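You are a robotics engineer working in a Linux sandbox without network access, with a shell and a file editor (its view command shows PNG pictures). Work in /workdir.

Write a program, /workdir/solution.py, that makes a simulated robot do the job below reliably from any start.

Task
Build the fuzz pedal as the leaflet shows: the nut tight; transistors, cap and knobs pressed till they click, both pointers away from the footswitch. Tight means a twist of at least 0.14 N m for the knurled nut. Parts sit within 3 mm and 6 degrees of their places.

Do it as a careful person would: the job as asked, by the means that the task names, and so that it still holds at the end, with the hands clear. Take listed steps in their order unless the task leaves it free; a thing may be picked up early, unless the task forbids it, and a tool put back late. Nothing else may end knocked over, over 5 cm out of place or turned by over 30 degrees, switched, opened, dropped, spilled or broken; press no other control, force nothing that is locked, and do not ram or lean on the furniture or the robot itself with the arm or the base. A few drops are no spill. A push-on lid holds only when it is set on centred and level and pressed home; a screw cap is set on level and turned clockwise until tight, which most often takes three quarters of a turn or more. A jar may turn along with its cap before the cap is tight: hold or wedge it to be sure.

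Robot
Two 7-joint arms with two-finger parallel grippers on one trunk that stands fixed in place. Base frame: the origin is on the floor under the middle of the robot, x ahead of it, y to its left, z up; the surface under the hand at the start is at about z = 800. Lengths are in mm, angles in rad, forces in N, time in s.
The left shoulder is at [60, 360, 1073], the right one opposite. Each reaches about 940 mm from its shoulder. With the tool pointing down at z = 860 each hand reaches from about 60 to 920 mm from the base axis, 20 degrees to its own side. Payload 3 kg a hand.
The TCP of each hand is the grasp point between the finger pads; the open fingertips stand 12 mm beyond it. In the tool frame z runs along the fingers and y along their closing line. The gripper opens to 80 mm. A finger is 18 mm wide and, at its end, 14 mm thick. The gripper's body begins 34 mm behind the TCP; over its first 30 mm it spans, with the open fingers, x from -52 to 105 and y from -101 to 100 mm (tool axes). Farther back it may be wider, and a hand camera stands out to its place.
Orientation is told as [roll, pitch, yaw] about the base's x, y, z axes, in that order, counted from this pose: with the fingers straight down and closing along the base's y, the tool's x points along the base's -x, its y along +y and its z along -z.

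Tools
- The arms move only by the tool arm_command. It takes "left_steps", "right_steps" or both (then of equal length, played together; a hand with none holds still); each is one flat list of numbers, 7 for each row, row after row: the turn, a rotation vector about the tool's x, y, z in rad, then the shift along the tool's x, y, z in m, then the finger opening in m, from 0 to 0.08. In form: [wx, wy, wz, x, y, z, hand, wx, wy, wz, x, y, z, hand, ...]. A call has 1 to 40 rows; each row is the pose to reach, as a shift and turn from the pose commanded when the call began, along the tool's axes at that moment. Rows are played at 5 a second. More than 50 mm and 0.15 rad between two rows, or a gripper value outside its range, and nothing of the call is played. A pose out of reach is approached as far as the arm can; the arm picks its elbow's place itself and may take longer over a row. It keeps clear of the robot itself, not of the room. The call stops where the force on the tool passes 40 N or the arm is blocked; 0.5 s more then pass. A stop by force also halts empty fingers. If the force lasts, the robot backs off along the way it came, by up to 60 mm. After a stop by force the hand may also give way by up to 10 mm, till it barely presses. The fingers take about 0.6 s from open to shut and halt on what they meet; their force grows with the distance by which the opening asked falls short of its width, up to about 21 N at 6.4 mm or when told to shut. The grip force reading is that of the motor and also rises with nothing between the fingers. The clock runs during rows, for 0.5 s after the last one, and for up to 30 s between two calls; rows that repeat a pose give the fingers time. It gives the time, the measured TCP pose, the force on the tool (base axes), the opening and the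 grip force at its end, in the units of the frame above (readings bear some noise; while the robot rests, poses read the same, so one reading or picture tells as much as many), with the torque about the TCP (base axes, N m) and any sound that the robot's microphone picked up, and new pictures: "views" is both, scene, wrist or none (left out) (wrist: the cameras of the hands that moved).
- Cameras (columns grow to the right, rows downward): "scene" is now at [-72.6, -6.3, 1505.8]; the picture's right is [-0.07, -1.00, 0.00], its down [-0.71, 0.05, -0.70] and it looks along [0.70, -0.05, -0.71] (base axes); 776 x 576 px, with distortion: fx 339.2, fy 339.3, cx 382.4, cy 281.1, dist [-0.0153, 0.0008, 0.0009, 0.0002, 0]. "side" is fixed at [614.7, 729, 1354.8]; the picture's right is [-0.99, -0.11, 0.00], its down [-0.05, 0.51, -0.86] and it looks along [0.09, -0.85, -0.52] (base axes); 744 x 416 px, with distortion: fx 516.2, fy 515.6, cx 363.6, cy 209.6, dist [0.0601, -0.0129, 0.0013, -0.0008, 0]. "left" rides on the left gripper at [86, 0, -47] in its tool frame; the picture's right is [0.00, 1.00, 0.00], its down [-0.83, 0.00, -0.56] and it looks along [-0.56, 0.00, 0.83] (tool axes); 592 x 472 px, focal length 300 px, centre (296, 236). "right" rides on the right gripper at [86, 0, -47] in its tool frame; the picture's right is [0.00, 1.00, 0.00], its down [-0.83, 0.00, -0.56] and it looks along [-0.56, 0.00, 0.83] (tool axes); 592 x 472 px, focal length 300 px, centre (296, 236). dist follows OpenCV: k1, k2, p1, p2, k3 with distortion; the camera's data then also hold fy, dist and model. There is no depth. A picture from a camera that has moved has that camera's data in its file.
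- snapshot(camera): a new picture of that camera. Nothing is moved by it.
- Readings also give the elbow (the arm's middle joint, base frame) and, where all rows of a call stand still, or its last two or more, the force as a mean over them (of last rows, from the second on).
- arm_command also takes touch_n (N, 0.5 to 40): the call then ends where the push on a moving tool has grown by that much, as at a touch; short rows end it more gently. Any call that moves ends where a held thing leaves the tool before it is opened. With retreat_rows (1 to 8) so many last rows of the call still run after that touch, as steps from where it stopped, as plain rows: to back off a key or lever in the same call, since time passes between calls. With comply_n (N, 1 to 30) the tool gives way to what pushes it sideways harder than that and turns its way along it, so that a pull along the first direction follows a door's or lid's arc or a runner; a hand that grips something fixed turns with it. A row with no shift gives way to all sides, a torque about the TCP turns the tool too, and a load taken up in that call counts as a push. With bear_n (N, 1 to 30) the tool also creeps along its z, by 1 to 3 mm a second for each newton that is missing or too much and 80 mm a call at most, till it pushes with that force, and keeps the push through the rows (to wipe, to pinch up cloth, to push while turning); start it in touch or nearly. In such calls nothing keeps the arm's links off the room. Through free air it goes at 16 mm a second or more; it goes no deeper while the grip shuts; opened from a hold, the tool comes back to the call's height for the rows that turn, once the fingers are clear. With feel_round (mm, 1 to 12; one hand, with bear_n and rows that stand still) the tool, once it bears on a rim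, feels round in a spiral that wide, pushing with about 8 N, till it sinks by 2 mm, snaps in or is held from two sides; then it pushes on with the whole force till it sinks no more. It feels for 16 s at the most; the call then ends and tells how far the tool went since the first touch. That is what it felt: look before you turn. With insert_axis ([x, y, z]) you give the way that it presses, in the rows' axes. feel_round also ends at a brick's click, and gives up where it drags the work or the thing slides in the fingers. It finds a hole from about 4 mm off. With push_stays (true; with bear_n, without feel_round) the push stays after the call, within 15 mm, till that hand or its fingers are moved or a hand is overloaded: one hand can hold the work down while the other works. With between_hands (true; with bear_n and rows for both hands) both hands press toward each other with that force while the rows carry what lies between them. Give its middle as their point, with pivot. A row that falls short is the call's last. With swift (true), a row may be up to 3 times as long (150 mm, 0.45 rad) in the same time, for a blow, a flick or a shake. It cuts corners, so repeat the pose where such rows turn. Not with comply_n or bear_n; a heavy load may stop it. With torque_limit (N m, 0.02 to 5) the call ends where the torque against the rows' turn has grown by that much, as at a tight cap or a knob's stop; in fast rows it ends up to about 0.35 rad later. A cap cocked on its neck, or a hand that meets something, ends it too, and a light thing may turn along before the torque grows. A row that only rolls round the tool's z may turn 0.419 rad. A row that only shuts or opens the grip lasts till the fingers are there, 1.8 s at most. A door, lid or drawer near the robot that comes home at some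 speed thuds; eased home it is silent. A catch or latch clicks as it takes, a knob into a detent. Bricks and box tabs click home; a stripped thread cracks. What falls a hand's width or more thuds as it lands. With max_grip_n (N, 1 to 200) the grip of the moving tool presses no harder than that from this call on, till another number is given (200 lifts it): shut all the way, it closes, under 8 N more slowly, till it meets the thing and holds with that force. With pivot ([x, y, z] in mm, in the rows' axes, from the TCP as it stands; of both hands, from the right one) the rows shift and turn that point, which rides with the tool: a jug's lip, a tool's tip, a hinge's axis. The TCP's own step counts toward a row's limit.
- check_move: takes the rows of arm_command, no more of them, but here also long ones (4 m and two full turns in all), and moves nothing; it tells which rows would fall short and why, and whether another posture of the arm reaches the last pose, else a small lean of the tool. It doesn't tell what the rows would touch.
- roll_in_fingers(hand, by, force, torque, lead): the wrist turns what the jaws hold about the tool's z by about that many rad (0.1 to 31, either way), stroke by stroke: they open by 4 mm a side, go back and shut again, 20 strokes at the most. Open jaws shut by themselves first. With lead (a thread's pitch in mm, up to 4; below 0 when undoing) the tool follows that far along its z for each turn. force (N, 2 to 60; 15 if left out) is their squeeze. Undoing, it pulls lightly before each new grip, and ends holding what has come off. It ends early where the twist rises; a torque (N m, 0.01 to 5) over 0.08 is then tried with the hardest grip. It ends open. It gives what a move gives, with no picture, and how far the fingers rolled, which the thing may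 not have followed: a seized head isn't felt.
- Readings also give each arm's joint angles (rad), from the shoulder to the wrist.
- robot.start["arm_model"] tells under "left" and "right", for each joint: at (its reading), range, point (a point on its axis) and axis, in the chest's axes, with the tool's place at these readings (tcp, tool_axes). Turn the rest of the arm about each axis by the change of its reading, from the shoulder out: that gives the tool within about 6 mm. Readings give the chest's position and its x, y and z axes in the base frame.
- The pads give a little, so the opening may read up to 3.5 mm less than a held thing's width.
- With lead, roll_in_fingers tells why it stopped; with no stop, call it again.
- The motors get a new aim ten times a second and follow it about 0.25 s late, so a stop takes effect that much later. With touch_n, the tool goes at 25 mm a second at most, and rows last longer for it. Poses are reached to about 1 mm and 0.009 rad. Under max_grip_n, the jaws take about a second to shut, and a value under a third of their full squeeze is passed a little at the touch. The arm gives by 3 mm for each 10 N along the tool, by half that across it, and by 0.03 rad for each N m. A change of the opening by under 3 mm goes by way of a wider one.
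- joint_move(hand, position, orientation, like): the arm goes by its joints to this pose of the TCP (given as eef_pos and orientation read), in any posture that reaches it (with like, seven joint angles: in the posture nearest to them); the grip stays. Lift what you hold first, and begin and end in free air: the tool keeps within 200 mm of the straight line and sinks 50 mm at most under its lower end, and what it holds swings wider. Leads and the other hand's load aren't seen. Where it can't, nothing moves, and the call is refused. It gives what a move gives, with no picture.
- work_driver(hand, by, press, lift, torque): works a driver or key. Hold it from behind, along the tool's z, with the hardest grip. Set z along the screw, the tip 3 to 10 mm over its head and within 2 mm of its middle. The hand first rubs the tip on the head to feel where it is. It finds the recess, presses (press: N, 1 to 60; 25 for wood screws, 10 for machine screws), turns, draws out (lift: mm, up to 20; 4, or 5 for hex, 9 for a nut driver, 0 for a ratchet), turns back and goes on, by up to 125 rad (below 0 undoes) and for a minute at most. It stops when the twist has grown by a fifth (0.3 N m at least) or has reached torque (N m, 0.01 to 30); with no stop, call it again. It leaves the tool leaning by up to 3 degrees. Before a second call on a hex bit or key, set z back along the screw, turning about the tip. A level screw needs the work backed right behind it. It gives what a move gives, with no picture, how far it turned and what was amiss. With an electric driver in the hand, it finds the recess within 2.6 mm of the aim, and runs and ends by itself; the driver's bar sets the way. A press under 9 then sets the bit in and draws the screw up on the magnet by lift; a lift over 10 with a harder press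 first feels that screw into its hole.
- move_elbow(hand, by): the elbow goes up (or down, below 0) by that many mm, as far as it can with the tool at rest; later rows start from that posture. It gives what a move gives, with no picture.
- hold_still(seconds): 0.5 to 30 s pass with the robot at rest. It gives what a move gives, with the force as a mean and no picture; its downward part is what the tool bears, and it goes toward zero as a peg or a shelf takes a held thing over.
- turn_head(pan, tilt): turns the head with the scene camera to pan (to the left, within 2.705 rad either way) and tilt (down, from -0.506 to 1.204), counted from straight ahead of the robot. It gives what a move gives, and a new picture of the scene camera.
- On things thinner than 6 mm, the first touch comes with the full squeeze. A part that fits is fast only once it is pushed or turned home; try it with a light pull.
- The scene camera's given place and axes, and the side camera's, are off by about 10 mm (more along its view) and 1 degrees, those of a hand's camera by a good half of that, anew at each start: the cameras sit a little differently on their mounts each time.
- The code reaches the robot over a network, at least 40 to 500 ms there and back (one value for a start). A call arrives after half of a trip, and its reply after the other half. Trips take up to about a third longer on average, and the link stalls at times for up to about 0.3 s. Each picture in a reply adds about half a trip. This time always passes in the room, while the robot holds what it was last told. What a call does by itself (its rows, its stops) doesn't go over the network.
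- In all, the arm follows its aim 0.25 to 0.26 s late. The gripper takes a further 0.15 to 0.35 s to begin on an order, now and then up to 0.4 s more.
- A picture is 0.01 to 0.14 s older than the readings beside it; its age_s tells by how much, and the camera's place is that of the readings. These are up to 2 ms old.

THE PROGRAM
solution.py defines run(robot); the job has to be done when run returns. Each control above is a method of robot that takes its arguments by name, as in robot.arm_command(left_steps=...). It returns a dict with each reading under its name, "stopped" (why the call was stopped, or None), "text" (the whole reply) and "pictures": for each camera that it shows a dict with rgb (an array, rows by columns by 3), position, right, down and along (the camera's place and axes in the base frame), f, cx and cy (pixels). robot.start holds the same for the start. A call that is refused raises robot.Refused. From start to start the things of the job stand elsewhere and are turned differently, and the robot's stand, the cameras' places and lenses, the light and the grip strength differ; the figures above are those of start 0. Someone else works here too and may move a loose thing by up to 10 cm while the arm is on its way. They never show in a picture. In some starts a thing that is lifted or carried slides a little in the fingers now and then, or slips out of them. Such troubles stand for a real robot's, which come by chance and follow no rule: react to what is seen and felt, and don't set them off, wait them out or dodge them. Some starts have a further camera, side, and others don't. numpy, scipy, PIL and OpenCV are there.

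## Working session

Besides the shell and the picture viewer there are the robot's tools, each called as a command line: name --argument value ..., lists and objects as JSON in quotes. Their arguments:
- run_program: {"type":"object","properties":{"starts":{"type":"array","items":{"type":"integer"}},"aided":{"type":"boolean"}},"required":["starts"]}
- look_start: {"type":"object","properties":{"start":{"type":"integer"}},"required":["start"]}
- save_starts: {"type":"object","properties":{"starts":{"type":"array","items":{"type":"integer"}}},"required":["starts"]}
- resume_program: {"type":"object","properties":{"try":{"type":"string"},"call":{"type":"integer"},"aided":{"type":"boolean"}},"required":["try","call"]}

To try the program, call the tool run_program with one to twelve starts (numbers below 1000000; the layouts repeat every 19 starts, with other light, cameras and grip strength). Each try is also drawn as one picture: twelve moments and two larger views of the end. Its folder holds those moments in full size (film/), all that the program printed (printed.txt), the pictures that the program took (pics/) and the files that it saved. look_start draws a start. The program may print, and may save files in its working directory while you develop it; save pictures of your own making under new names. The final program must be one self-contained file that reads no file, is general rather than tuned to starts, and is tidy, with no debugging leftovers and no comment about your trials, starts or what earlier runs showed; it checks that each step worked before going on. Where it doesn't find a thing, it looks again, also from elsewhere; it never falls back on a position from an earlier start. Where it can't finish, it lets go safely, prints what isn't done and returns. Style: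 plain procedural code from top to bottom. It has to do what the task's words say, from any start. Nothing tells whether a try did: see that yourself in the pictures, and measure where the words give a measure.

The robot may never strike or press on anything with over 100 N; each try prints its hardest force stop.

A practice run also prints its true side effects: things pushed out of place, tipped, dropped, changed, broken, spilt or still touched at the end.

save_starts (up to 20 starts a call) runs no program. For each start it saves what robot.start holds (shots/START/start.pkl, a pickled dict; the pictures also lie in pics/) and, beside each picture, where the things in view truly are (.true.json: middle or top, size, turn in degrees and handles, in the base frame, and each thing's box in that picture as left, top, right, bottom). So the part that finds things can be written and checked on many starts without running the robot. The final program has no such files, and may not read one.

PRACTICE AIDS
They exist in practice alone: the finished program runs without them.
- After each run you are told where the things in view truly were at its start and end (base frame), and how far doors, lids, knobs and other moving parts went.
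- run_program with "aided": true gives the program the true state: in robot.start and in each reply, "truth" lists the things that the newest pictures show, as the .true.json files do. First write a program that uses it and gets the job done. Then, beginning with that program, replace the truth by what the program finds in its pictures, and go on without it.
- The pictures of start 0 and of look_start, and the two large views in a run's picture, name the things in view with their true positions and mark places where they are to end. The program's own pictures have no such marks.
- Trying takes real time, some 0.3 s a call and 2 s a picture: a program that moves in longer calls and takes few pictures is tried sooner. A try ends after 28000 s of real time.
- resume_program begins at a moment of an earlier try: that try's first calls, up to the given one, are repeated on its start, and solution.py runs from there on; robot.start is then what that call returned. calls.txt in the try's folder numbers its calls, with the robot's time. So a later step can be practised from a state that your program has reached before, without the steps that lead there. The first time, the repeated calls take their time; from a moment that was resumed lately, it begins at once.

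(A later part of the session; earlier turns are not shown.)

```bash
cd /workdir; cat src/70_grasp.py; W=150 dev/L 033_start11 'assembly shift\|roll\|looked' | head -150
```

```text
# ---------------------------------------------------------------- planning grasps

IMPOSSIBLE = 50.0
RELEASE = 7.5


def patch(xs, zs):
    return grid_of(np.linspace(*xs, 2 + int(np.ptp(xs))), [0], np.linspace(*zs, 2 + int(2 * np.ptp(zs))))


def grip(uses, span, sides, xs, zs, avoid=((0, 0), (99, 99)), frame=np.eye(4)):
    """A way to hold a part: the pads close along the frame's y, from one of so many sides, on the patch xs by zs,
    and keep off the patch to avoid."""
    middle = [np.mean(xs), 0, np.mean(zs)]
    return {'uses': uses, 'span': span, 'sides': sides, 'frame': frame @ pose_of(middle),
            'patch': patch(xs, zs) - middle, 'avoid': patch(*avoid) - middle}


def end_grip(height, radius):
    return grip(['rest'], height, 2, (-radius, radius), (-radius, radius), frame=pose_of((0, 0, height / 2), (np.pi / 2, 0, 0)))


BOTH_USES = ['seat', 'rest']
GRIPS = {'board': [grip(BOTH_USES, 48.2, 2, (-6, 6), (-1.5, 2.5)), grip(BOTH_USES, 34.9, 2, (POT_X - 3, POT_X + 3), (15, 36))],
         'cover': [grip(BOTH_USES, 58.2, 2, (-7, 7), (17, 32))],
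         'battery': [grip(BOTH_USES, 48.3, 2, (-7.5, 7.5), (4, 12), frame=pose_of((0.35, 0, 0)) @ spin(np.pi / 2)),
                     grip(['rest'], 25.6, 2, (-7.5, 7.5), (3, 13))],
         'transistor': [grip(BOTH_USES, 9.2, 720, (0, 0), (8, 16), ((-3.5, 3.5), (5.6, 6.4))),
                        grip(['pass'], 4.2, 720, (0, 0), (1, 3.5), ((-30, 30), (5.6, 7))), end_grip(16, 1.5)],
         'nut': [grip(BOTH_USES, 21.5, 720, (0, 0), (1.5, 9)), end_grip(9.6, 7)],
         'cap': [grip(BOTH_USES, 22, 720, (0, 0), (1.5, 9)), end_grip(12.7, 5)],
         'knob': [grip(BOTH_USES, 19.8, 720, (0, 0), (5, 16), ((-6, 6), (0, 3))), end_grip(16.8, 6)]}
# Side, lean, shift across and along the pads, clearance, two slips of alignment, turn on the seat.
GRASP_BOUNDS = ((-0.1, 1.1), (-np.pi, np.pi), (-8, 8), (0, 14), (5, 14), (-1, 1), (-1, 1), (-3.5, 3.5))


def grips_of(name):
    return next(grips for kind, grips in GRIPS.items() if kind in name)


def lean_of(poses):
    return angle_between(poses[..., :3, 2], -UP)


def backed(pose, distance):
    """The pose drawn back upward, square to the closing line, so that the pads slide past what is between them."""
    closing = pose[:3, 1]
    return pose_of(distance * unit(UP - closing * closing[2])) @ pose


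def minimise(cost, bounds, effort=12):
    """Improves many random points by trial steps, keeping ever fewer of them. Returns the best as a row, and its cost."""
    random, (low, high) = state['random'], np.transpose(bounds)
    points = random.uniform(low, high, (40 * effort ** 2, len(low)))
    costs = np.concatenate([cost(batch) for batch in np.split(points, effort)])
    for keep in np.geomspace(10 * effort, 1, effort + 2).round().astype(int):
        order = np.argsort(costs)[:keep]
        size = (20 * effort // keep, keep, len(low))
        steps = random.normal(size=size) * 0.1 ** random.uniform(0.7, 2.3, size[:2] + (1,)) * (random.random(size) < 0.5)
        trials = np.clip(points[order] + steps * (high - low), low, high)
        family, marks = np.vstack([points[None, order], trials]), np.vstack([costs[order], cost(np.vstack(trials)).reshape(-1, keep)])
        points, costs = family[marks.argmin(0), np.arange(keep)], marks.min(0)
    return points, costs[0]


def limit(excess):
    return np.where(excess > 0, IMPOSSIBLE + excess, 0)


def pose_costs(hand, poses, shut, opened):
    """How ill each pose suits a hand whose fingers move between two openings."""
    angles, beyond = solve_joints(hand, poses)
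    fingers = np.minimum(*(room_under(apply(poses, finger_points(opening))) for opening in (shut, opened)))
    body = room_under(apply(poses, BODY_POINTS))
    excess = np.maximum([beyond, 1 - fingers[0], 2 - body[0], -arm_room(hand, angles)], 0).sum(0)
    strain = 0.6 * np.maximum(1.1 - angles[:, 3], 0) + 0.3 * np.maximum(np.abs(angles[:, 6] - MIDDLE_ROLL) - 2.2, 0)
    return limit(excess) + strain + 0.05 * np.clip(-fingers[1], 0, 10) + 0.1 * np.clip(-body[1], 0, 15)


def landing_costs(name, placed):
    """How ill a part lands from these poses: a transistor is laid on its side, all else stood upright."""
    return 1.5 * (tilt_of(placed) - LYING * ('transistor' in name)) ** 2


def grasps_of(way, x):
    """For rows of grasp figures: the tool's pose on the part once held and while it closes, the opening, and the hold's cost."""
    side, lean, across, along, clearance = x[:, :5].T
    slips = 0.7 * (x[:, 5:7] - np.clip(x[:, 5:7], -0.5, 0.5))
    frames = way['frame'] @ spin(2 * np.pi * np.round(side * way['sides']) / way['sides'])
    pads = pitch(lean) @ DOWN @ pose_of(np.c_[-across, 0 * across, -along])

    def depth(points):
        across, _, along = np.moveaxis(apply(inverse(pads), points), -1, 0)
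        return np.min([9 - np.abs(across), along + 4.5, TIP - along], 0)
    share = np.clip(depth(way['patch']) - 0.5, 0, 1).mean(1)
    slip = np.abs(slips).sum(1)
    costs = (limit(np.maximum(20 * (0.33 - share), depth(way['avoid']).max(1) + 1)) + 1.5 * (1 - share) ** 2 + 0.3 * (1 - share)
             + 0.03 * np.abs(across) + 0.01 * np.abs(along - 5) + 0.04 * (14 - clearance) + 6 * slip)
    closing = frames @ pose_of(turn=np.c_[slips[:, 0], 0 * slip, slips[:, 1]]) @ pads
    return frames @ pads, closing, way['span'] + clearance + 20 * slip, costs


def holding_costs(name, use, loads):
    """How ill each pose in the hand suits the use, wherever the part is to go."""
    skin = shape_of(name)['skin'][:, 0]
    skin = apply(loads, skin[::len(skin) // 100 + 1])
    costs = limit((-skin[..., 2] - 30 - 0.2 * np.abs(skin[..., 0])).max(1))
    lean = np.arctan2(loads[:, 0, 2], -loads[:, 2, 2])
    if use == 'seat':
        return costs + limit(30 * (np.abs(lean) - 0.7)) + 2 * lean ** 2 + ('knob' in name) * 5 * np.maximum(-lean - 0.1, 0)
    if use == 'pass':
        return costs + limit(30 * (np.abs(np.abs(lean) - 1.8) - 0.4)) + 2
    leans = np.linspace(-0.44, 0.8, 12)[:, None]
    return costs + 5 + (landing_costs(name, pitch(leans) @ DOWN @ loads) + 0.3 * leans ** 2).min(0)


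def seating_poses(name, loads, turns):
    return seat_of(name) @ spin(turns * (name in ANY_TURN)) @ inverse(loads)


def grasp_costs(hand, name, way, use, x):
    pose = state['parts'][name]
    grasps, closing, opening, costs = grasps_of(way, x)
    picks = pose @ closing
    costs += 1.2 * lean_of(picks) ** 2 + 6 * (use == 'seat' and tilt_of(pose) > 0.2 and 'transistor' not in name)
    costs += limit(30 * np.maximum(lean_of(picks) - 1, np.abs(picks[:, 2, 1]) - 0.4))
    live = costs < IMPOSSIBLE
    if live.any():
        costs[live] += holding_costs(name, use, inverse(grasps[live]))
    live = costs < IMPOSSIBLE
    if live.any():
        costs[live] += pose_costs(hand, picks[live], way['span'], opening[live])
    if live.any() and use == 'seat':
        costs[live] += pose_costs(hand, seating_poses(name, inverse(grasps[live]), x[live, 7]), way['span'], way['span'] + RELEASE)
    return costs + 10 * IMPOSSIBLE * ~live


def plan_grasp(name):
    """The best way to take the part: to seat it, else to pass it to the other hand, else to set it down better."""
    update_heights(without=name)
    best = {'cost': IMPOSSIBLE}
    for (use, least), way, hand in itertools.product((('seat', 0), ('pass', 2.2), ('rest', 5.1)), grips_of(name), HANDS):
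        if use in way['uses'] and best['cost'] > least and np.linalg.norm(middle_of(name) - shoulder(hand)) < 990:
            x, cost = minimise(lambda x: grasp_costs(hand, name, way, use, x), GRASP_BOUNDS)
            if cost < best['cost']:
                (grasp,), (closing,), (opening,), _ = grasps_of(way, x)
                best = {'cost': cost, 'hand': hand, 'use': use, 'grasp': grasp, 'closing': closing, 'span': way['span'], 'opening': opening}
    update_heights()
    return best if 'hand' in best else None
146 locate base [614.9 -50. 846. ] tilt 0 yaw -0.0 [ 0.72 0.92 4233.82] off [-0.2 0.1 -0. ] TRUE [615.0, -50.0, 846.0] y-90 t0
160 locate board [ 659.5 -150.1 840. ] tilt 0 yaw -0.1 [ 0.82 0.81 2157.22] off [ 0.2 -0.2 0. ] TRUE [659.0, -150.0, 840.0] y-90 t0
160 plan board ('right', 'seat', 0.1, 48.2, 62, 1)
181 over board [ 0.69 0.73 333.61] 0.24
187 down None 0.55
190 grip right 48.2 47.0 21.7
193 seating board [-2.64] 0.0
195 in hand [ 0.72 0.21 -0.28] [-0. -0.1 -0. ] [ 0.65 0.63 212.67] 47.0
200 entry None 1.63
201 lowered stopped in row 6 (TOUCH [0.01 0.16 7.15] [0.2, -0.3, -0.2] [] TRUE [647.0, -50.0, 853.0] y-90 t1
203 in hand [-0.14 0.01 -0.66] [-0.1 0.1 -0.1] [ 0.65 0.62 210.63] 47.0
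207 entry None 1.36
208 lowered stopped in row 6 (TOUCH [0.39 0.04 7.61] [-0.2, 0.5, -0.7] [] TRUE [648.0, -50.0, 852.0] y-90 t0
210 in hand [-0.12 0.15 0.46] [ 0. -0. 0.1] [ 0.66 0.63 214.88] 47.0
214 entry None 0.93
215 lowered stopped in row 5 (TOUCH [ 0.37 -0.31 7.65] [1.4, 0.5, -0.2] [] TRUE [646.0, -50.0, 853.0] y-90 t0
217 in hand [ 0.09 -0.18 0.06] [ 0. 0. -0.] [ 0.64 0.63 209.73] 47.0
221 entry None 1.09
224 lowered stopped in row 14 TOUCH [-0.24 0.37 0.49] [0.7, -0.1, 0.5] [] TRUE [647.0, -50.0, 846.0] y-90 t0
236 assembly 0.69 [614.4 -50. 811.6] 0.0 TRUE [615.0, -50.0, 846.0] y-90 t0
236 inspect board [-0.4 -0.1 0.4] [ 0.2 0.5 -0.1] [ 0.76 0.81 1972.65] TRUE [647.0, -50.0, 846.0] y-90 t0
256 locate transistor 1 [775.3 299.5 805.6] tilt 0 yaw -33.8 [ 0.4 0.83 116.65] off [-0.2 -0.2 -1.7] TRUE [759.0, 21.0, 808.0] y75 t0
256 plan transistor 1 None
372 locate transistor 1 [495.1 -92. 808. ] tilt 0 yaw -12.4 [ 0.69 0.54 124.88] off [ 0.4 0. -0. ] TRUE [495.0, -92.0, 808.0] y33 t0
372 plan transistor 1 ('right', 'seat', 0.1, 9.2, 23, 1)
390 over transistor 1 [ 0.74 0.51 34.71] 0.59
395 down None 0.32
398 grip right 9.2 8.4 23.3
401 seating transistor 1 [0.45] 0.0
405 in hand [-0.06 0.03 -0.43] [-0. 1.4 0. ] [ 0.52 0.73 24.28] 8.4
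408 entry None 0.3
409 lowered stopped in row 3 (TOUCH [-0.39 -0.35 3.08] [0.6, 0.0, 1.1] [] TRUE [631.0, -36.0, 844.0] y71 t1
410 in hand [ 0. 0.02 -0.21] [-0. 0.9 0. ] [ 0.55 0.74 26.86] 8.4
414 entry None 2.0
417 lowered stopped in row 12 TOUCH [0.46 0.51 1.5 ] [-0.6, -0.3, 0.4] [] TRUE [631.0, -36.0, 843.0] y71 t2
431 assembly 0.73 [614. -49.7 811.5] 0.4 TRUE [614.0, -50.0, 846.0] y-90 t0
431 inspect transistor 1 [-0.1 -0.6 1.2] [ 0.9 -1.5 14.3] [ 0.78 0.77 208.55] TRUE [631.0, -36.0, 843.0] y71 t2
456 locate transistor 2 [828.5 113.1 810.4] tilt 52 yaw -70.2 [ 0.42 0.46 31.73] off [-1.4 7.1 0.6] TRUE [759.0, 21.0, 808.0] y75 t0
456 plan transistor 2 ('left', 'rest', 5.8, 9.2, 23, 18)
475 over transistor 2 [ 0.38 0.55 10.38] 1.35
490 locate transistor 2 [829.8 111.9 809.7] tilt 28 yaw -53.0 [ 0.41 0.46 30.21] off [ 1.4 -1.1 -0.7] TRUE [759.0, 21.0, 808.0] y75 t0
490 plan transistor 2 None
602 locate transistor 2 [ 808.4 -174.8 805.4] tilt 95 yaw -85.7 [ 0.4 0.42 15.02] off [0.3 0.4 0.1] TRUE [759.0, 21.0, 808.0] y75 t0
602 plan transistor 2 None
708 locate transistor 2 [ 801.4 -214.7 805.4] tilt 95 yaw -96.5 [ 0.41 0.4 12.8 ] off [-0.8 0.2 -0.5] TRUE [759.0, 21.0, 808.0] y75 t0
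708 plan transistor 2 None
801 travel right stopped in row 11 (right hand): the force on the tool passed its limit at 40 N (the readin 276.0 [ 808. -381. 853.] [-2.29 -1.09 1.5 
802 travel right stopped in row 2 (right hand): the force on the tool passed its limit at 56 N (the reading 273.2 [ 829. -365. 853.] [-2.38 -1.11 1.54
806 plan transistor 2 None
822 locate transistor 2 [ 801.4 -350.7 805.4] tilt 95 yaw 92.4 [ 0.39 0.43 14.29] off [-0.6 -0.3 0.3] TRUE [631.0, -36.0, 843.0] y71 t2
822 plan transistor 2 None
931 locate transistor 2 [758.9 20.8 808. ] tilt 0 yaw 134.8 [ 0.57 0.5 80.73] off [-0.4 -0.1 0. ] TRUE [759.0, 21.0, 808.0] y75 t0
931 plan transistor 2 ('left', 'seat', 0.2, 9.2, 23, 0)
942 over transistor 2 [ 0.74 0.47 32.56] 0.72
948 down None 1.01
952 grip left 9.2 8.9 8.5
954 seating transistor 2 [-3.12] 0.0
957 in hand [-0.09 -0.04 -1.21] [-0. 0.9 0. ] [ 0.64 0.75 33.58] 8.9
960 entry stopped in row 4 (TOUCH 1.47
960 lowered stopped in row 4 (TOUCH [1. 0.22 4.16] [-0.4, 0.9, 1.0] [] TRUE [633.0, -64.0, 845.0] y125 t1
961 in hand [-0.02 -0.04 -0.02] [-0. 1.4 0. ] [ 0.57 0.82 33.37] 8.5
964 entry None 1.23
966 lowered stopped in row 6 (TOUCH [-0.03 -0.08 1.85] [0.1, 0.4, 0.7] [] TRUE [631.0, -65.0, 843.0] y125 t4
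986 assembly 0.77 [614.5 -49.7 811.3] 0.3 TRUE [615.0, -50.0, 846.0] y-90 t0
986 inspect transistor 2 [-0.1 0.5 1.1] [ 2.6 2.9 -179. ] [ 0.76 0.78 201.07] TRUE [632.0, -65.0, 843.0] y125 t2
986 press ['transistor 1', 'transistor 2'] left (array([[-0. , 0.11]]), 1.598488998951797e-08)
1010 pressed None [ 0.88 -0.21 -8.21] [-5.5, 4.9, 19.4] ['snap, snap']
1033 locate battery [ 588.1 -278.9 819.9] tilt 0 yaw -16.9 [ 0.67 0.75 702.5 ] off [-0.1 -0.4 0. ] TRUE [588.0, -279.0, 820.0] y163 t0
1033 plan battery ('left', 'seat', 4.2, 48.3, 63, 9)
1055 over battery [ 0.75 0.77 209.5 ] 0.73
1061 down None 1.05
1065 grip left 48.3 48.1 21.5
1067 seating battery [-1.59] 1.4
1073 in hand [-0.1 0.42 -0.31] [ 1.5 -1.3 -0.7] [ 0.58 0.75 100.64] 48.1
1076 entry stopped in row 4 (TOUCH 1.85
1076 lowered stopped in row 4 (TOUCH [-1.32 -0.41 7.61] [0.1, 0.8, 0.4] ['snap, snap'] TRUE [586.0, -51.0, 835.0] y-90 t2
1077 in hand [-0.31 -0.12 -0.31] [ 0.4 0.2 -0.1] [ 0.68 0.78 113.28] 48.1
1081 entry None 1.53
1082 lowered stopped in row 5 (TOUCH [0.28 0.73 7.47] [-0.1, -0.6, 1.2] ['snap, snap'] TRUE [586.0, -49.0, 834.0] y-90 t2
1084 in hand [0.07 0.29 0.3 ] [0.7 0.7 0.1] [ 0.68 0.81 114.5 ] 48.1
1087 entry None 0.95
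1090 lowered stopped in row 11 TOUCH [ 0.51 -0.71 1.81] [0.5, -0.2, 0.4] ['snap, snap'] TRUE [588.0, -51.0, 829.0] y-90 t1
1092 in hand [-0.19 -0.02 0.25] [0.1 0.1 0. ] [ 0.68 0.81 114.31] 48.1
1096 entry None 1.38
1099 lowered stopped in row 11 TOUCH [-0.06 -0.51 1.3 ] [-0.2, -0.3, 0.6] ['snap, snap'] TRUE [586.0, -50.0, 829.0] y-90 t0
1119 assembly 0.73 [614.7 -49.8 811.2] 0.4 TRUE [615.0, -50.0, 846.0] y-90 t0
1119 inspect battery [1.2 0.6 0.4] [-0.5 0.4 -0.4] [ 0.78 0.79 820.57] TRUE [586.0, -49.0, 828.0] y-90 t0
1138 locate cover [574. 53. 828.9] tilt 0 yaw -160.3 [ 0.85 0.84 3278.22] off [ 0.2 -0.1 0. ] TRUE [574.0, 53.0, 829.0] y110 t0
1138 plan cover ('left', 'seat', 0.0, 58.2, 72, 0)
1156 over cover [ 0.84 0.85 666.49] 0.44
1161 down None 1.34
1164 grip left 58.2 58.0 23.0
1167 seating cover [1.55] 0.0
1175 in hand [-0.22 0.59 0.43] [-0. 0. 0.2] [ 0.82 0.61 319.56] 58.0
1179 entry None 0.89
1182 lowered stopped in row 10 TOUCH [ 0.74 0.68 12.28] [0.0, 1.5, -1.5] ['snap, snap'] TRUE [616.0, -49.0, 849.0] y-90 t0
1183 in hand [ 0.09 -0.3 -0.16] [ 0. -0. -0.1] [ 0.83 0.61 318.7 ] 58.0
1187 entry None 0.52
1192 lowered stopped in row 24 TOUCH [-0.27 0.07 0.84] [0.0, -0.9, -1.7] ['snap, snap'] TRUE [616.0, -50.0, 837.0] y-90 t0
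1213 assembly 0.69 [615.5 -50.2 811.2] 0.8 TRUE [615.0, -50.0, 846.0] y-90 t0
1213 inspect cover [-0. 0.8 0.1] [ 0.1 0.1 -0.5] [ 0.81 0.71 2454.32] TRUE [616.0, -50.0, 837.0] y-90 t0
1226 locate nut [ 578.8 -135.9 816.2] tilt 0 yaw -2.8 [ 0.87 0.6 341.32] off [-0. -0. 0.1] TRUE [579.0, -136.0, 817.0] y166 t0
1226 plan nut ('right', 'seat', 0.5, 21.5, 36, 0)
1243 over nut [ 0.87 0.59 77.62] 0.19
1248 down None 0.69
1251 grip right 21.5 21.1 22.3
1253 seating nut [3.37] 0.3
1261 in hand [ 0.29 -0.1 -0.31] [ 0.2 0.1 -0. ] [ 0.85 0.51 59.19] 21.1
1266 entry None 0.73
1268 lowered stopped in row 9 (TOUCH [-0.45 -0.31 0.57] [0.1, 1.7, -0.8] ['snap, snap'] TRUE [555.0, -51.0, 865.0] y2 t0
1280 assembly 0.77 [615.1 -50.4 811.3] 0.6 TRUE [615.0, -51.0, 846.0] y-89 t0
1280 inspect nut [-0.4 -0.1 0.1] [ -0.1 0.1 -163.6] [ 0.8 0.58 292.2 ] TRUE [555.0, -51.0, 865.0] y2 t0
1294 grip right 21.5 21.4 21.6
1307 grip right 21.5 20.8 22.6
1322 grip right 21.5 21.2 22.0
1337 grip right 21.5 21.1 21.9
1352 grip right 21.5 20.5 22.3
1368 grip right 21.5 21.0 22.0
1383 grip right 21.5 21.2 21.5
1398 grip right 21.5 20.7 22.0
1413 grip right 21.5 21.2 21.8
1429 grip right 21.5 21.4 21.3
1437 tight True
1446 assembly 0.85 [614.6 -49.6 811.3] 1.1 TRUE [615.0, -50.0, 846.0] y-90 t0
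1446 inspect nut [-0.4 -0. 0.3] [ 5.6 -10.7 -170. ] [0.4 0.37 8.78] TRUE [555.0, -51.0, 859.0] y-7 t0
1461 locate cap [ 748.7 -129.8 806.4] tilt 0 yaw 9.3 [ 0.72 0.7 282.88] off [-0.1 -0.5 0. ] TRUE [749.0, -130.0, 806.0] y164 t0
1461 plan cap ('right', 'seat', 0.2, 22, 36, 1)
1476 over cap [ 0.87 0.6 69.92] 0.45
1482 down None 0.59
1485 grip right 22 21.1 21.8
1487 seating cap [-0.41] 0.0
1492 in hand [0.14 0.01 0.76] [-0.1 -1. -0. ] [ 0.78 0.84 78.22] 20.9
1496 entry None 1.25
1499 lowered stopped in row 13 TOUCH [-0.12 -0.34 0.42] [0.4, -0.7, 0.8] ['snap, snap'] TRUE [555.0, -51.0, 880.0] y132 t1
1502 pressed stopped in row 11 TOUCH [-0.02 0.26 -0.78] [0.2, 1.0, -0.4] ['snap, snap', 'snap']
1518 assembly 0.78 [613.8 -48.4 811.2] 2.3 TRUE [614.0, -49.0, 846.0] y-88 t0
1518 inspect cap [-0. -0.3 -0.9] [ -0.5 2. -31. ] [ 0.76 0.72 306.51] TRUE [554.0, -51.0, 878.0] y133 t0
1540 locate cream knob [502.3 183.7 813.2] tilt 36 yaw -174.8 [ 0.58 0.81 334.17] off [ 0.1 0.1 -0.6] TRUE [502.0, 183.0, 813.0] y162 t36
1540 plan cream knob ('right', 'rest', 5.3, 19.8, 34, 6)
1563 over cream knob [ 0.64 0.5 49.03] 0.27
1567 down None 0.46
1571 grip right 19.8 18.5 23.4
1573 set down cream knob [-45.22 86.81 -3.02 -0.42] 0.3 6
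1607 locate cream knob [570.5 37.4 820.5] tilt 0 yaw -100.5 [ 0.66 0.75 388.68] off [ 0.4 0.2 -0.8] TRUE [571.0, 37.0, 820.0] y170 t0
1607 plan cream knob ('left', 'seat', 0.3, 19.8, 34, 0)
1622 over cream knob [ 0.76 0.58 92.67] 0.39
1627 down None 1.02
1631 grip left 19.8 18.4 20.1
1633 seating cream knob [-1.68] 0.3
1638 in hand [ 0.2 0.07 -0.52] [ 0. -0.3 -0.3] [ 0.71 0.82 93.44] 18.4
```

```bash
cd /workdir; W=150 dev/L 033_start11 'assembly shift\|roll\|looked' | tail -n +151; echo; W=150 dev/L 033_start0 'assembly shift\|roll\|looked'
```

```text
1642 entry None 0.62
1646 lowered stopped in row 16 TOUCH [ 0.26 -0.15 0.76] [0.2, 0.9, -0.4] ['snap, snap', 'snap'] TRUE [667.0, -32.0, 866.0] y-86 t1
1649 pressed stopped in row 12 TOUCH [ 0.36 0.05 -0.34] [0.2, 0.3, 1.7] ['snap, snap', 'snap', 'snap']
1669 assembly 0.84 [613.6 -49.3 811.2] 2.3 TRUE [614.0, -49.0, 846.0] y-88 t0
1669 inspect cream knob [-0.1 0. -1.4] [-1.8 -0.8 -1.9] [ 0.72 0.53 296.2 ] TRUE [667.0, -32.0, 864.0] y-86 t0
1690 locate blue knob [728.3 198. 808.5] tilt 0 yaw 154.5 [ 0.71 0.87 471.71] off [0.2 0.1 0. ] TRUE [728.0, 198.0, 808.0] y63 t0
1690 plan blue knob ('left', 'seat', 0.8, 19.8, 33, 1)
1704 over blue knob [ 0.8 0.89 117.99] 0.62
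1710 down None 1.46
1713 grip left 19.8 18.6 20.1
1715 seating blue knob [1.43] 0.5
1723 in hand [0.41 0.25 0.16] [0.1 0.8 2.5] [ 0.8 0.89 123.12] 18.6
1726 entry None 0.57
1730 lowered stopped in row 16 TOUCH [ 0. -0. -0.51] [-0.3, 0.2, 0.0] ['snap, snap', 'snap', 'snap', 'snap'] TRUE [668.0, -61.0, 865.0] y-85 t0
1733 pressed stopped in row 12 TOUCH [ 0.1 -0.2 -0.71] [0.0, 0.9, 0.7] ['snap, snap', 'snap', 'snap', 'snap']
1753 assembly 0.86 [613.5 -49.4 811.2] 2.4 TRUE [614.0, -49.0, 846.0] y-88 t0
1753 inspect blue knob [-0.4 -0.2 -1.3] [-0.8 0. 1.5] [ 0.74 0.87 508.32] TRUE [668.0, -61.0, 864.0] y-85 t0

137 locate base [615.2 0.3 846. ] tilt 0 yaw -0.0 [ 0.7 0.91 4108.86] off [ 0.3 0.3 -0. ] TRUE [615.0, 0.0, 846.0] y-90 t0
159 locate board [ 659.3 -100.2 840.5] tilt 0 yaw -0.1 [ 0.77 0.79 1957.74] off [ 0.2 -0.2 0.2] TRUE [659.0, -100.0, 840.0] y-90 t0
159 plan board ('right', 'seat', 0.1, 48.2, 62, 0)
182 over board [ 0.69 0.71 333.56] 0.39
188 down None 0.69
191 grip right 48.2 47.2 19.6
193 seating board [-2.64] 0.0
196 in hand [ 0.58 0.16 -0.48] [-0.4 0.1 0.1] [ 0.72 0.61 252.35] 47.2
201 entry None 1.2
204 lowered stopped in row 15 TOUCH [-0.19 0.06 1.49] [0.2, -0.4, 0.0] [] TRUE [647.0, 1.0, 846.0] y-90 t0
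227 assembly 0.63 [614.8 -0.3 812.4] -0.2 TRUE [615.0, 0.0, 846.0] y-90 t0
227 inspect board [-0.7 0.9 1.2] [-0.4 -0.1 0. ] [ 0.78 0.78 1908.86] TRUE [647.0, 1.0, 846.0] y-90 t0
249 locate transistor 1 [ 555.9 -245.9 820. ] tilt 0 yaw 73.6 [ 0.79 0.83 218.75] off [ 0.4 0.6 -0. ] TRUE [556.0, -246.0, 820.0] y81 t0
249 plan transistor 1 ('right', 'seat', 0.6, 9.2, 23, 18)
260 over transistor 1 [ 0.79 0.89 61.02] 0.43
266 down None 1.03
269 grip right 9.2 8.7 20.6
271 seating transistor 1 [0.22] 0.0
275 in hand [-0.02 0.01 -0.35] [-0. 0.7 -0. ] [ 0.61 0.48 15.58] 8.7
279 entry None 1.37
281 lowered stopped in row 3 (TOUCH [ 0.76 -0.83 3.09] [-0.1, -0.3, 0.2] [] TRUE [631.0, 14.0, 845.0] y15 t2
282 in hand [ 0. -0.05 -0.11] [-0.1 0.4 -0. ] [ 0.64 0.6 22.91] 8.7
284 entry None 0.42
287 lowered stopped in row 10 TOUCH [0.09 0.19 1.09] [0.5, 0.4, 1.1] [] TRUE [630.0, 15.0, 843.0] y15 t2
305 assembly 0.65 [614.9 0.2 812.7] -0.0 TRUE [615.0, 0.0, 846.0] y-90 t0
305 inspect transistor 1 [ 0.5 -0.6 1.7] [ 0.7 -3.1 11.5] [ 0.79 0.81 219.21] TRUE [630.0, 14.0, 843.0] y15 t2
321 locate transistor 1 [630.4 14.3 843.9] tilt 0 yaw 20.8 [ 0.69 0.77 183.3 ] off [-0.3 -0. 0.1] TRUE [630.0, 14.0, 843.0] y15 t2
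321 plan transistor 1 ('left', 'seat', 0.1, 9.2, 23, 0)
333 over transistor 1 [ 0.75 0.76 52.57] 0.17
336 down None 0.57
339 grip left 9.2 8.4 21.1
341 seating transistor 1 [-3.47] 0.0
350 in hand [0. 0.05 0.24] [ 0. 0.6 -0. ] [ 0.62 0.78 32.74] 8.4
354 entry None 0.82
357 lowered stopped in row 10 TOUCH [0.46 0.3 1.41] [-0.4, -0.2, -0.5] [] TRUE [631.0, 15.0, 843.0] y157 t1
373 assembly 0.68 [613.7 1.2 812.6] 0.8 TRUE [614.0, 1.0, 846.0] y-89 t0
373 inspect transistor 1 [ 0.1 -0.2 1.3] [ 1.6 -1.2 164.4] [ 0.79 0.72 196.81] TRUE [631.0, 15.0, 843.0] y157 t1
395 locate transistor 2 [508.6 31.9 809.4] tilt 1 yaw -61.2 [ 0.72 0.57 134.43] off [-0.2 -0. 1.4] TRUE [509.0, 32.0, 808.0] y86 t0
395 plan transistor 2 ('left', 'seat', 0.6, 9.2, 23, 1)
413 over transistor 2 [ 0.77 0.53 28.07] 0.77
419 down None 1.19
422 grip left 9.2 8.6 21.2
424 seating transistor 2 [-0.37] 0.0
428 in hand [-0.02 0.03 -0.24] [ 0.1 -0.3 0. ] [ 0.46 0.82 28.6 ] 8.5
432 entry None 1.22
434 lowered stopped in row 7 (TOUCH [-0.77 0.59 1.76] [0.2, 0.3, -0.5] [] TRUE [631.0, -12.0, 843.0] y125 t3
454 assembly 0.76 [614.2 1.3 812.4] 1.0 TRUE [614.0, 1.0, 846.0] y-89 t0
454 inspect transistor 2 [-0. 0.4 1.5] [ 2.7 -2.6 -21.5] [ 0.8 0.8 219. ] TRUE [631.0, -12.0, 843.0] y125 t3
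454 press ['transistor 1', 'transistor 2'] left (array([[0. , 0.6]]), 2.6522694745861992e-08)
480 pressed None [ 0.47 -0.8 -9.71] [-0.8, 2.4, 15.9] ['snap, snap']
502 locate battery [ 777.2 -155.6 815.9] tilt 19 yaw 102.1 [ 0.71 0.65 657. ] off [0.1 0.2 0.2] TRUE [777.0, -156.0, 816.0] y-79 t19
502 plan battery ('right', 'rest', 5.0, 25.6, 40, 4)
519 over battery [ 0.74 0.71 158.94] 0.15
525 down None 1.93
529 grip right 25.6 26.1 20.5
531 set down battery [ -33.11 -100.91 2.31 0.15] 0.5 7
555 locate battery [ 591.1 -111.3 820. ] tilt 0 yaw 132.2 [ 0.74 0.75 789.83] off [-0.3 0.3 -3.2] TRUE [591.0, -112.0, 820.0] y-48 t0
555 plan battery ('right', 'seat', 0.3, 48.3, 62, 2)
574 over battery [ 0.78 0.76 218.6 ] 0.27
578 down None 0.52
581 grip right 48.3 48.1 20.6
583 seating battery [1.54] 52.0
587 in hand [-0.22 0.56 -0.1 ] [ 0.1 -0.6 0.1] [ 0.76 0.64 121.98] 48.1
592 entry None 0.81
595 lowered stopped in row 12 TOUCH [ 0.18 -0.53 1.78] [-0.7, -0.2, 0.1] ['snap, snap'] TRUE [586.0, 0.0, 829.0] y-89 t1
596 in hand [ 0.03 -0.25 1.24] [ 0.3 -0. -0.4] [ 0.8 0.64 116.78] 48.0
600 entry None 1.05
602 lowered stopped in row 5 (TOUCH [-0.11 0.07 6.44] [0.2, 0.5, 0.6] ['snap, snap'] TRUE [585.0, 1.0, 834.0] y-89 t1
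603 in hand [0.33 0.17 0.57] [ 0.8 -11.7 -0.6] [ 0.4 0.52 35.1 ] 45.3
605 entry stopped in row 3 (TOUCH 13.72
605 lowered stopped in row 3 (TOUCH [-2.41 0.23 13.59] [-0.5, -0.4, 0.8] ['snap, snap'] TRUE [586.0, 2.0, 832.0] y-90 t17
606 in hand [0.03 0.14 0.63] [-0.1 1.6 0.1] [ 0.43 0.53 52.47] 45.3
608 entry stopped in row 3 (TOUCH 7.17
608 lowered stopped in row 3 (TOUCH [ 0.75 0.27 14.33] [-0.5, 0.5, 1.4] ['snap, snap'] TRUE [586.0, 3.0, 834.0] y-90 t25
608 in hand [-0.03 -0.05 -0. ] [0. 0.2 0.1] [ 0.45 0.55 58.09] 45.3
610 entry stopped in row 3 (TOUCH 6.57
610 lowered stopped in row 3 (TOUCH [-0.39 1.52 14.12] [0.8, -0.4, -0.1] ['snap, snap'] TRUE [585.0, 2.0, 833.0] y-90 t23
611 in hand [0.06 0.07 0.18] [ 0.1 -0.2 0. ] [ 0.45 0.55 62.19] 45.3
612 entry stopped in row 3 (TOUCH 6.79
612 lowered stopped in row 3 (TOUCH [ 2.25 -0.18 14.06] [0.4, 0.5, 0.5] ['snap, snap'] TRUE [586.0, 1.0, 833.0] y-90 t24
613 in hand [0.09 0.13 2.18] [0.2 6.5 0.1] [ 0.47 0.62 75.61] 45.3
615 entry stopped in row 2 (TOUCH 8.56
615 lowered stopped in row 2 (TOUCH [-1.8 -0.69 11.77] [-0.6, -0.3, 0.7] ['snap, snap'] TRUE [585.0, 1.0, 833.0] y-90 t22
616 set down battery [ -38.15 -164.81 3.23 0.09] 1.2 2
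626 travel right stopped in row 34 (right hand): the held thing left the tool; the commanded pose is now th 0.9 [ 574. -149. 863.] [-1.83 -0.53 2.26 2
655 locate battery [586.2 0.3 816.2] tilt 173 yaw -89.2 [ 0.63 0.94 836.97] off [ -1.8 -1.5 -96.2] TRUE [621.0, -142.0, 824.0] y98 t161
655 plan battery None
681 locate battery [586.3 0.1 818.2] tilt 174 yaw -89.3 [ 0.67 0.94 881.08] off [ 0.1 -0.1 2. ] TRUE [621.0, -142.0, 824.0] y98 t161
681 plan battery None
704 locate battery [584.9 1.1 817.6] tilt 178 yaw -89.1 [ 0.6 0.9 627.97] off [-1.4 1. -0.6] TRUE [621.0, -142.0, 824.0] y98 t161
704 plan battery None
732 locate battery [584.8 1.7 817.3] tilt 178 yaw -89.7 [ 0.66 0.91 694.79] off [-0.1 0.6 -0.2] TRUE [621.0, -142.0, 824.0] y98 t161
732 plan battery None
760 locate battery [584.7 1.7 817.4] tilt 178 yaw -89.7 [ 0.66 0.91 694.04] off [-0.1 -0. 0.1] TRUE [621.0, -142.0, 824.0] y98 t161
760 plan battery None
787 locate battery [584.8 1.9 817.6] tilt 177 yaw -90.0 [ 0.58 0.91 658.05] off [0.1 0.2 0.1] TRUE [621.0, -142.0, 824.0] y98 t161
787 plan battery None
814 locate battery [584.7 1.7 817.5] tilt 179 yaw -89.6 [ 0.64 0.91 683.21] off [-0.1 -0.2 -0.1] TRUE [621.0, -142.0, 824.0] y98 t161
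814 plan battery None
843 locate battery [584.7 1.6 817.5] tilt 178 yaw -89.8 [ 0.65 0.91 686.35] off [-0. -0.1 0. ] TRUE [621.0, -142.0, 824.0] y98 t161
843 plan battery None
```

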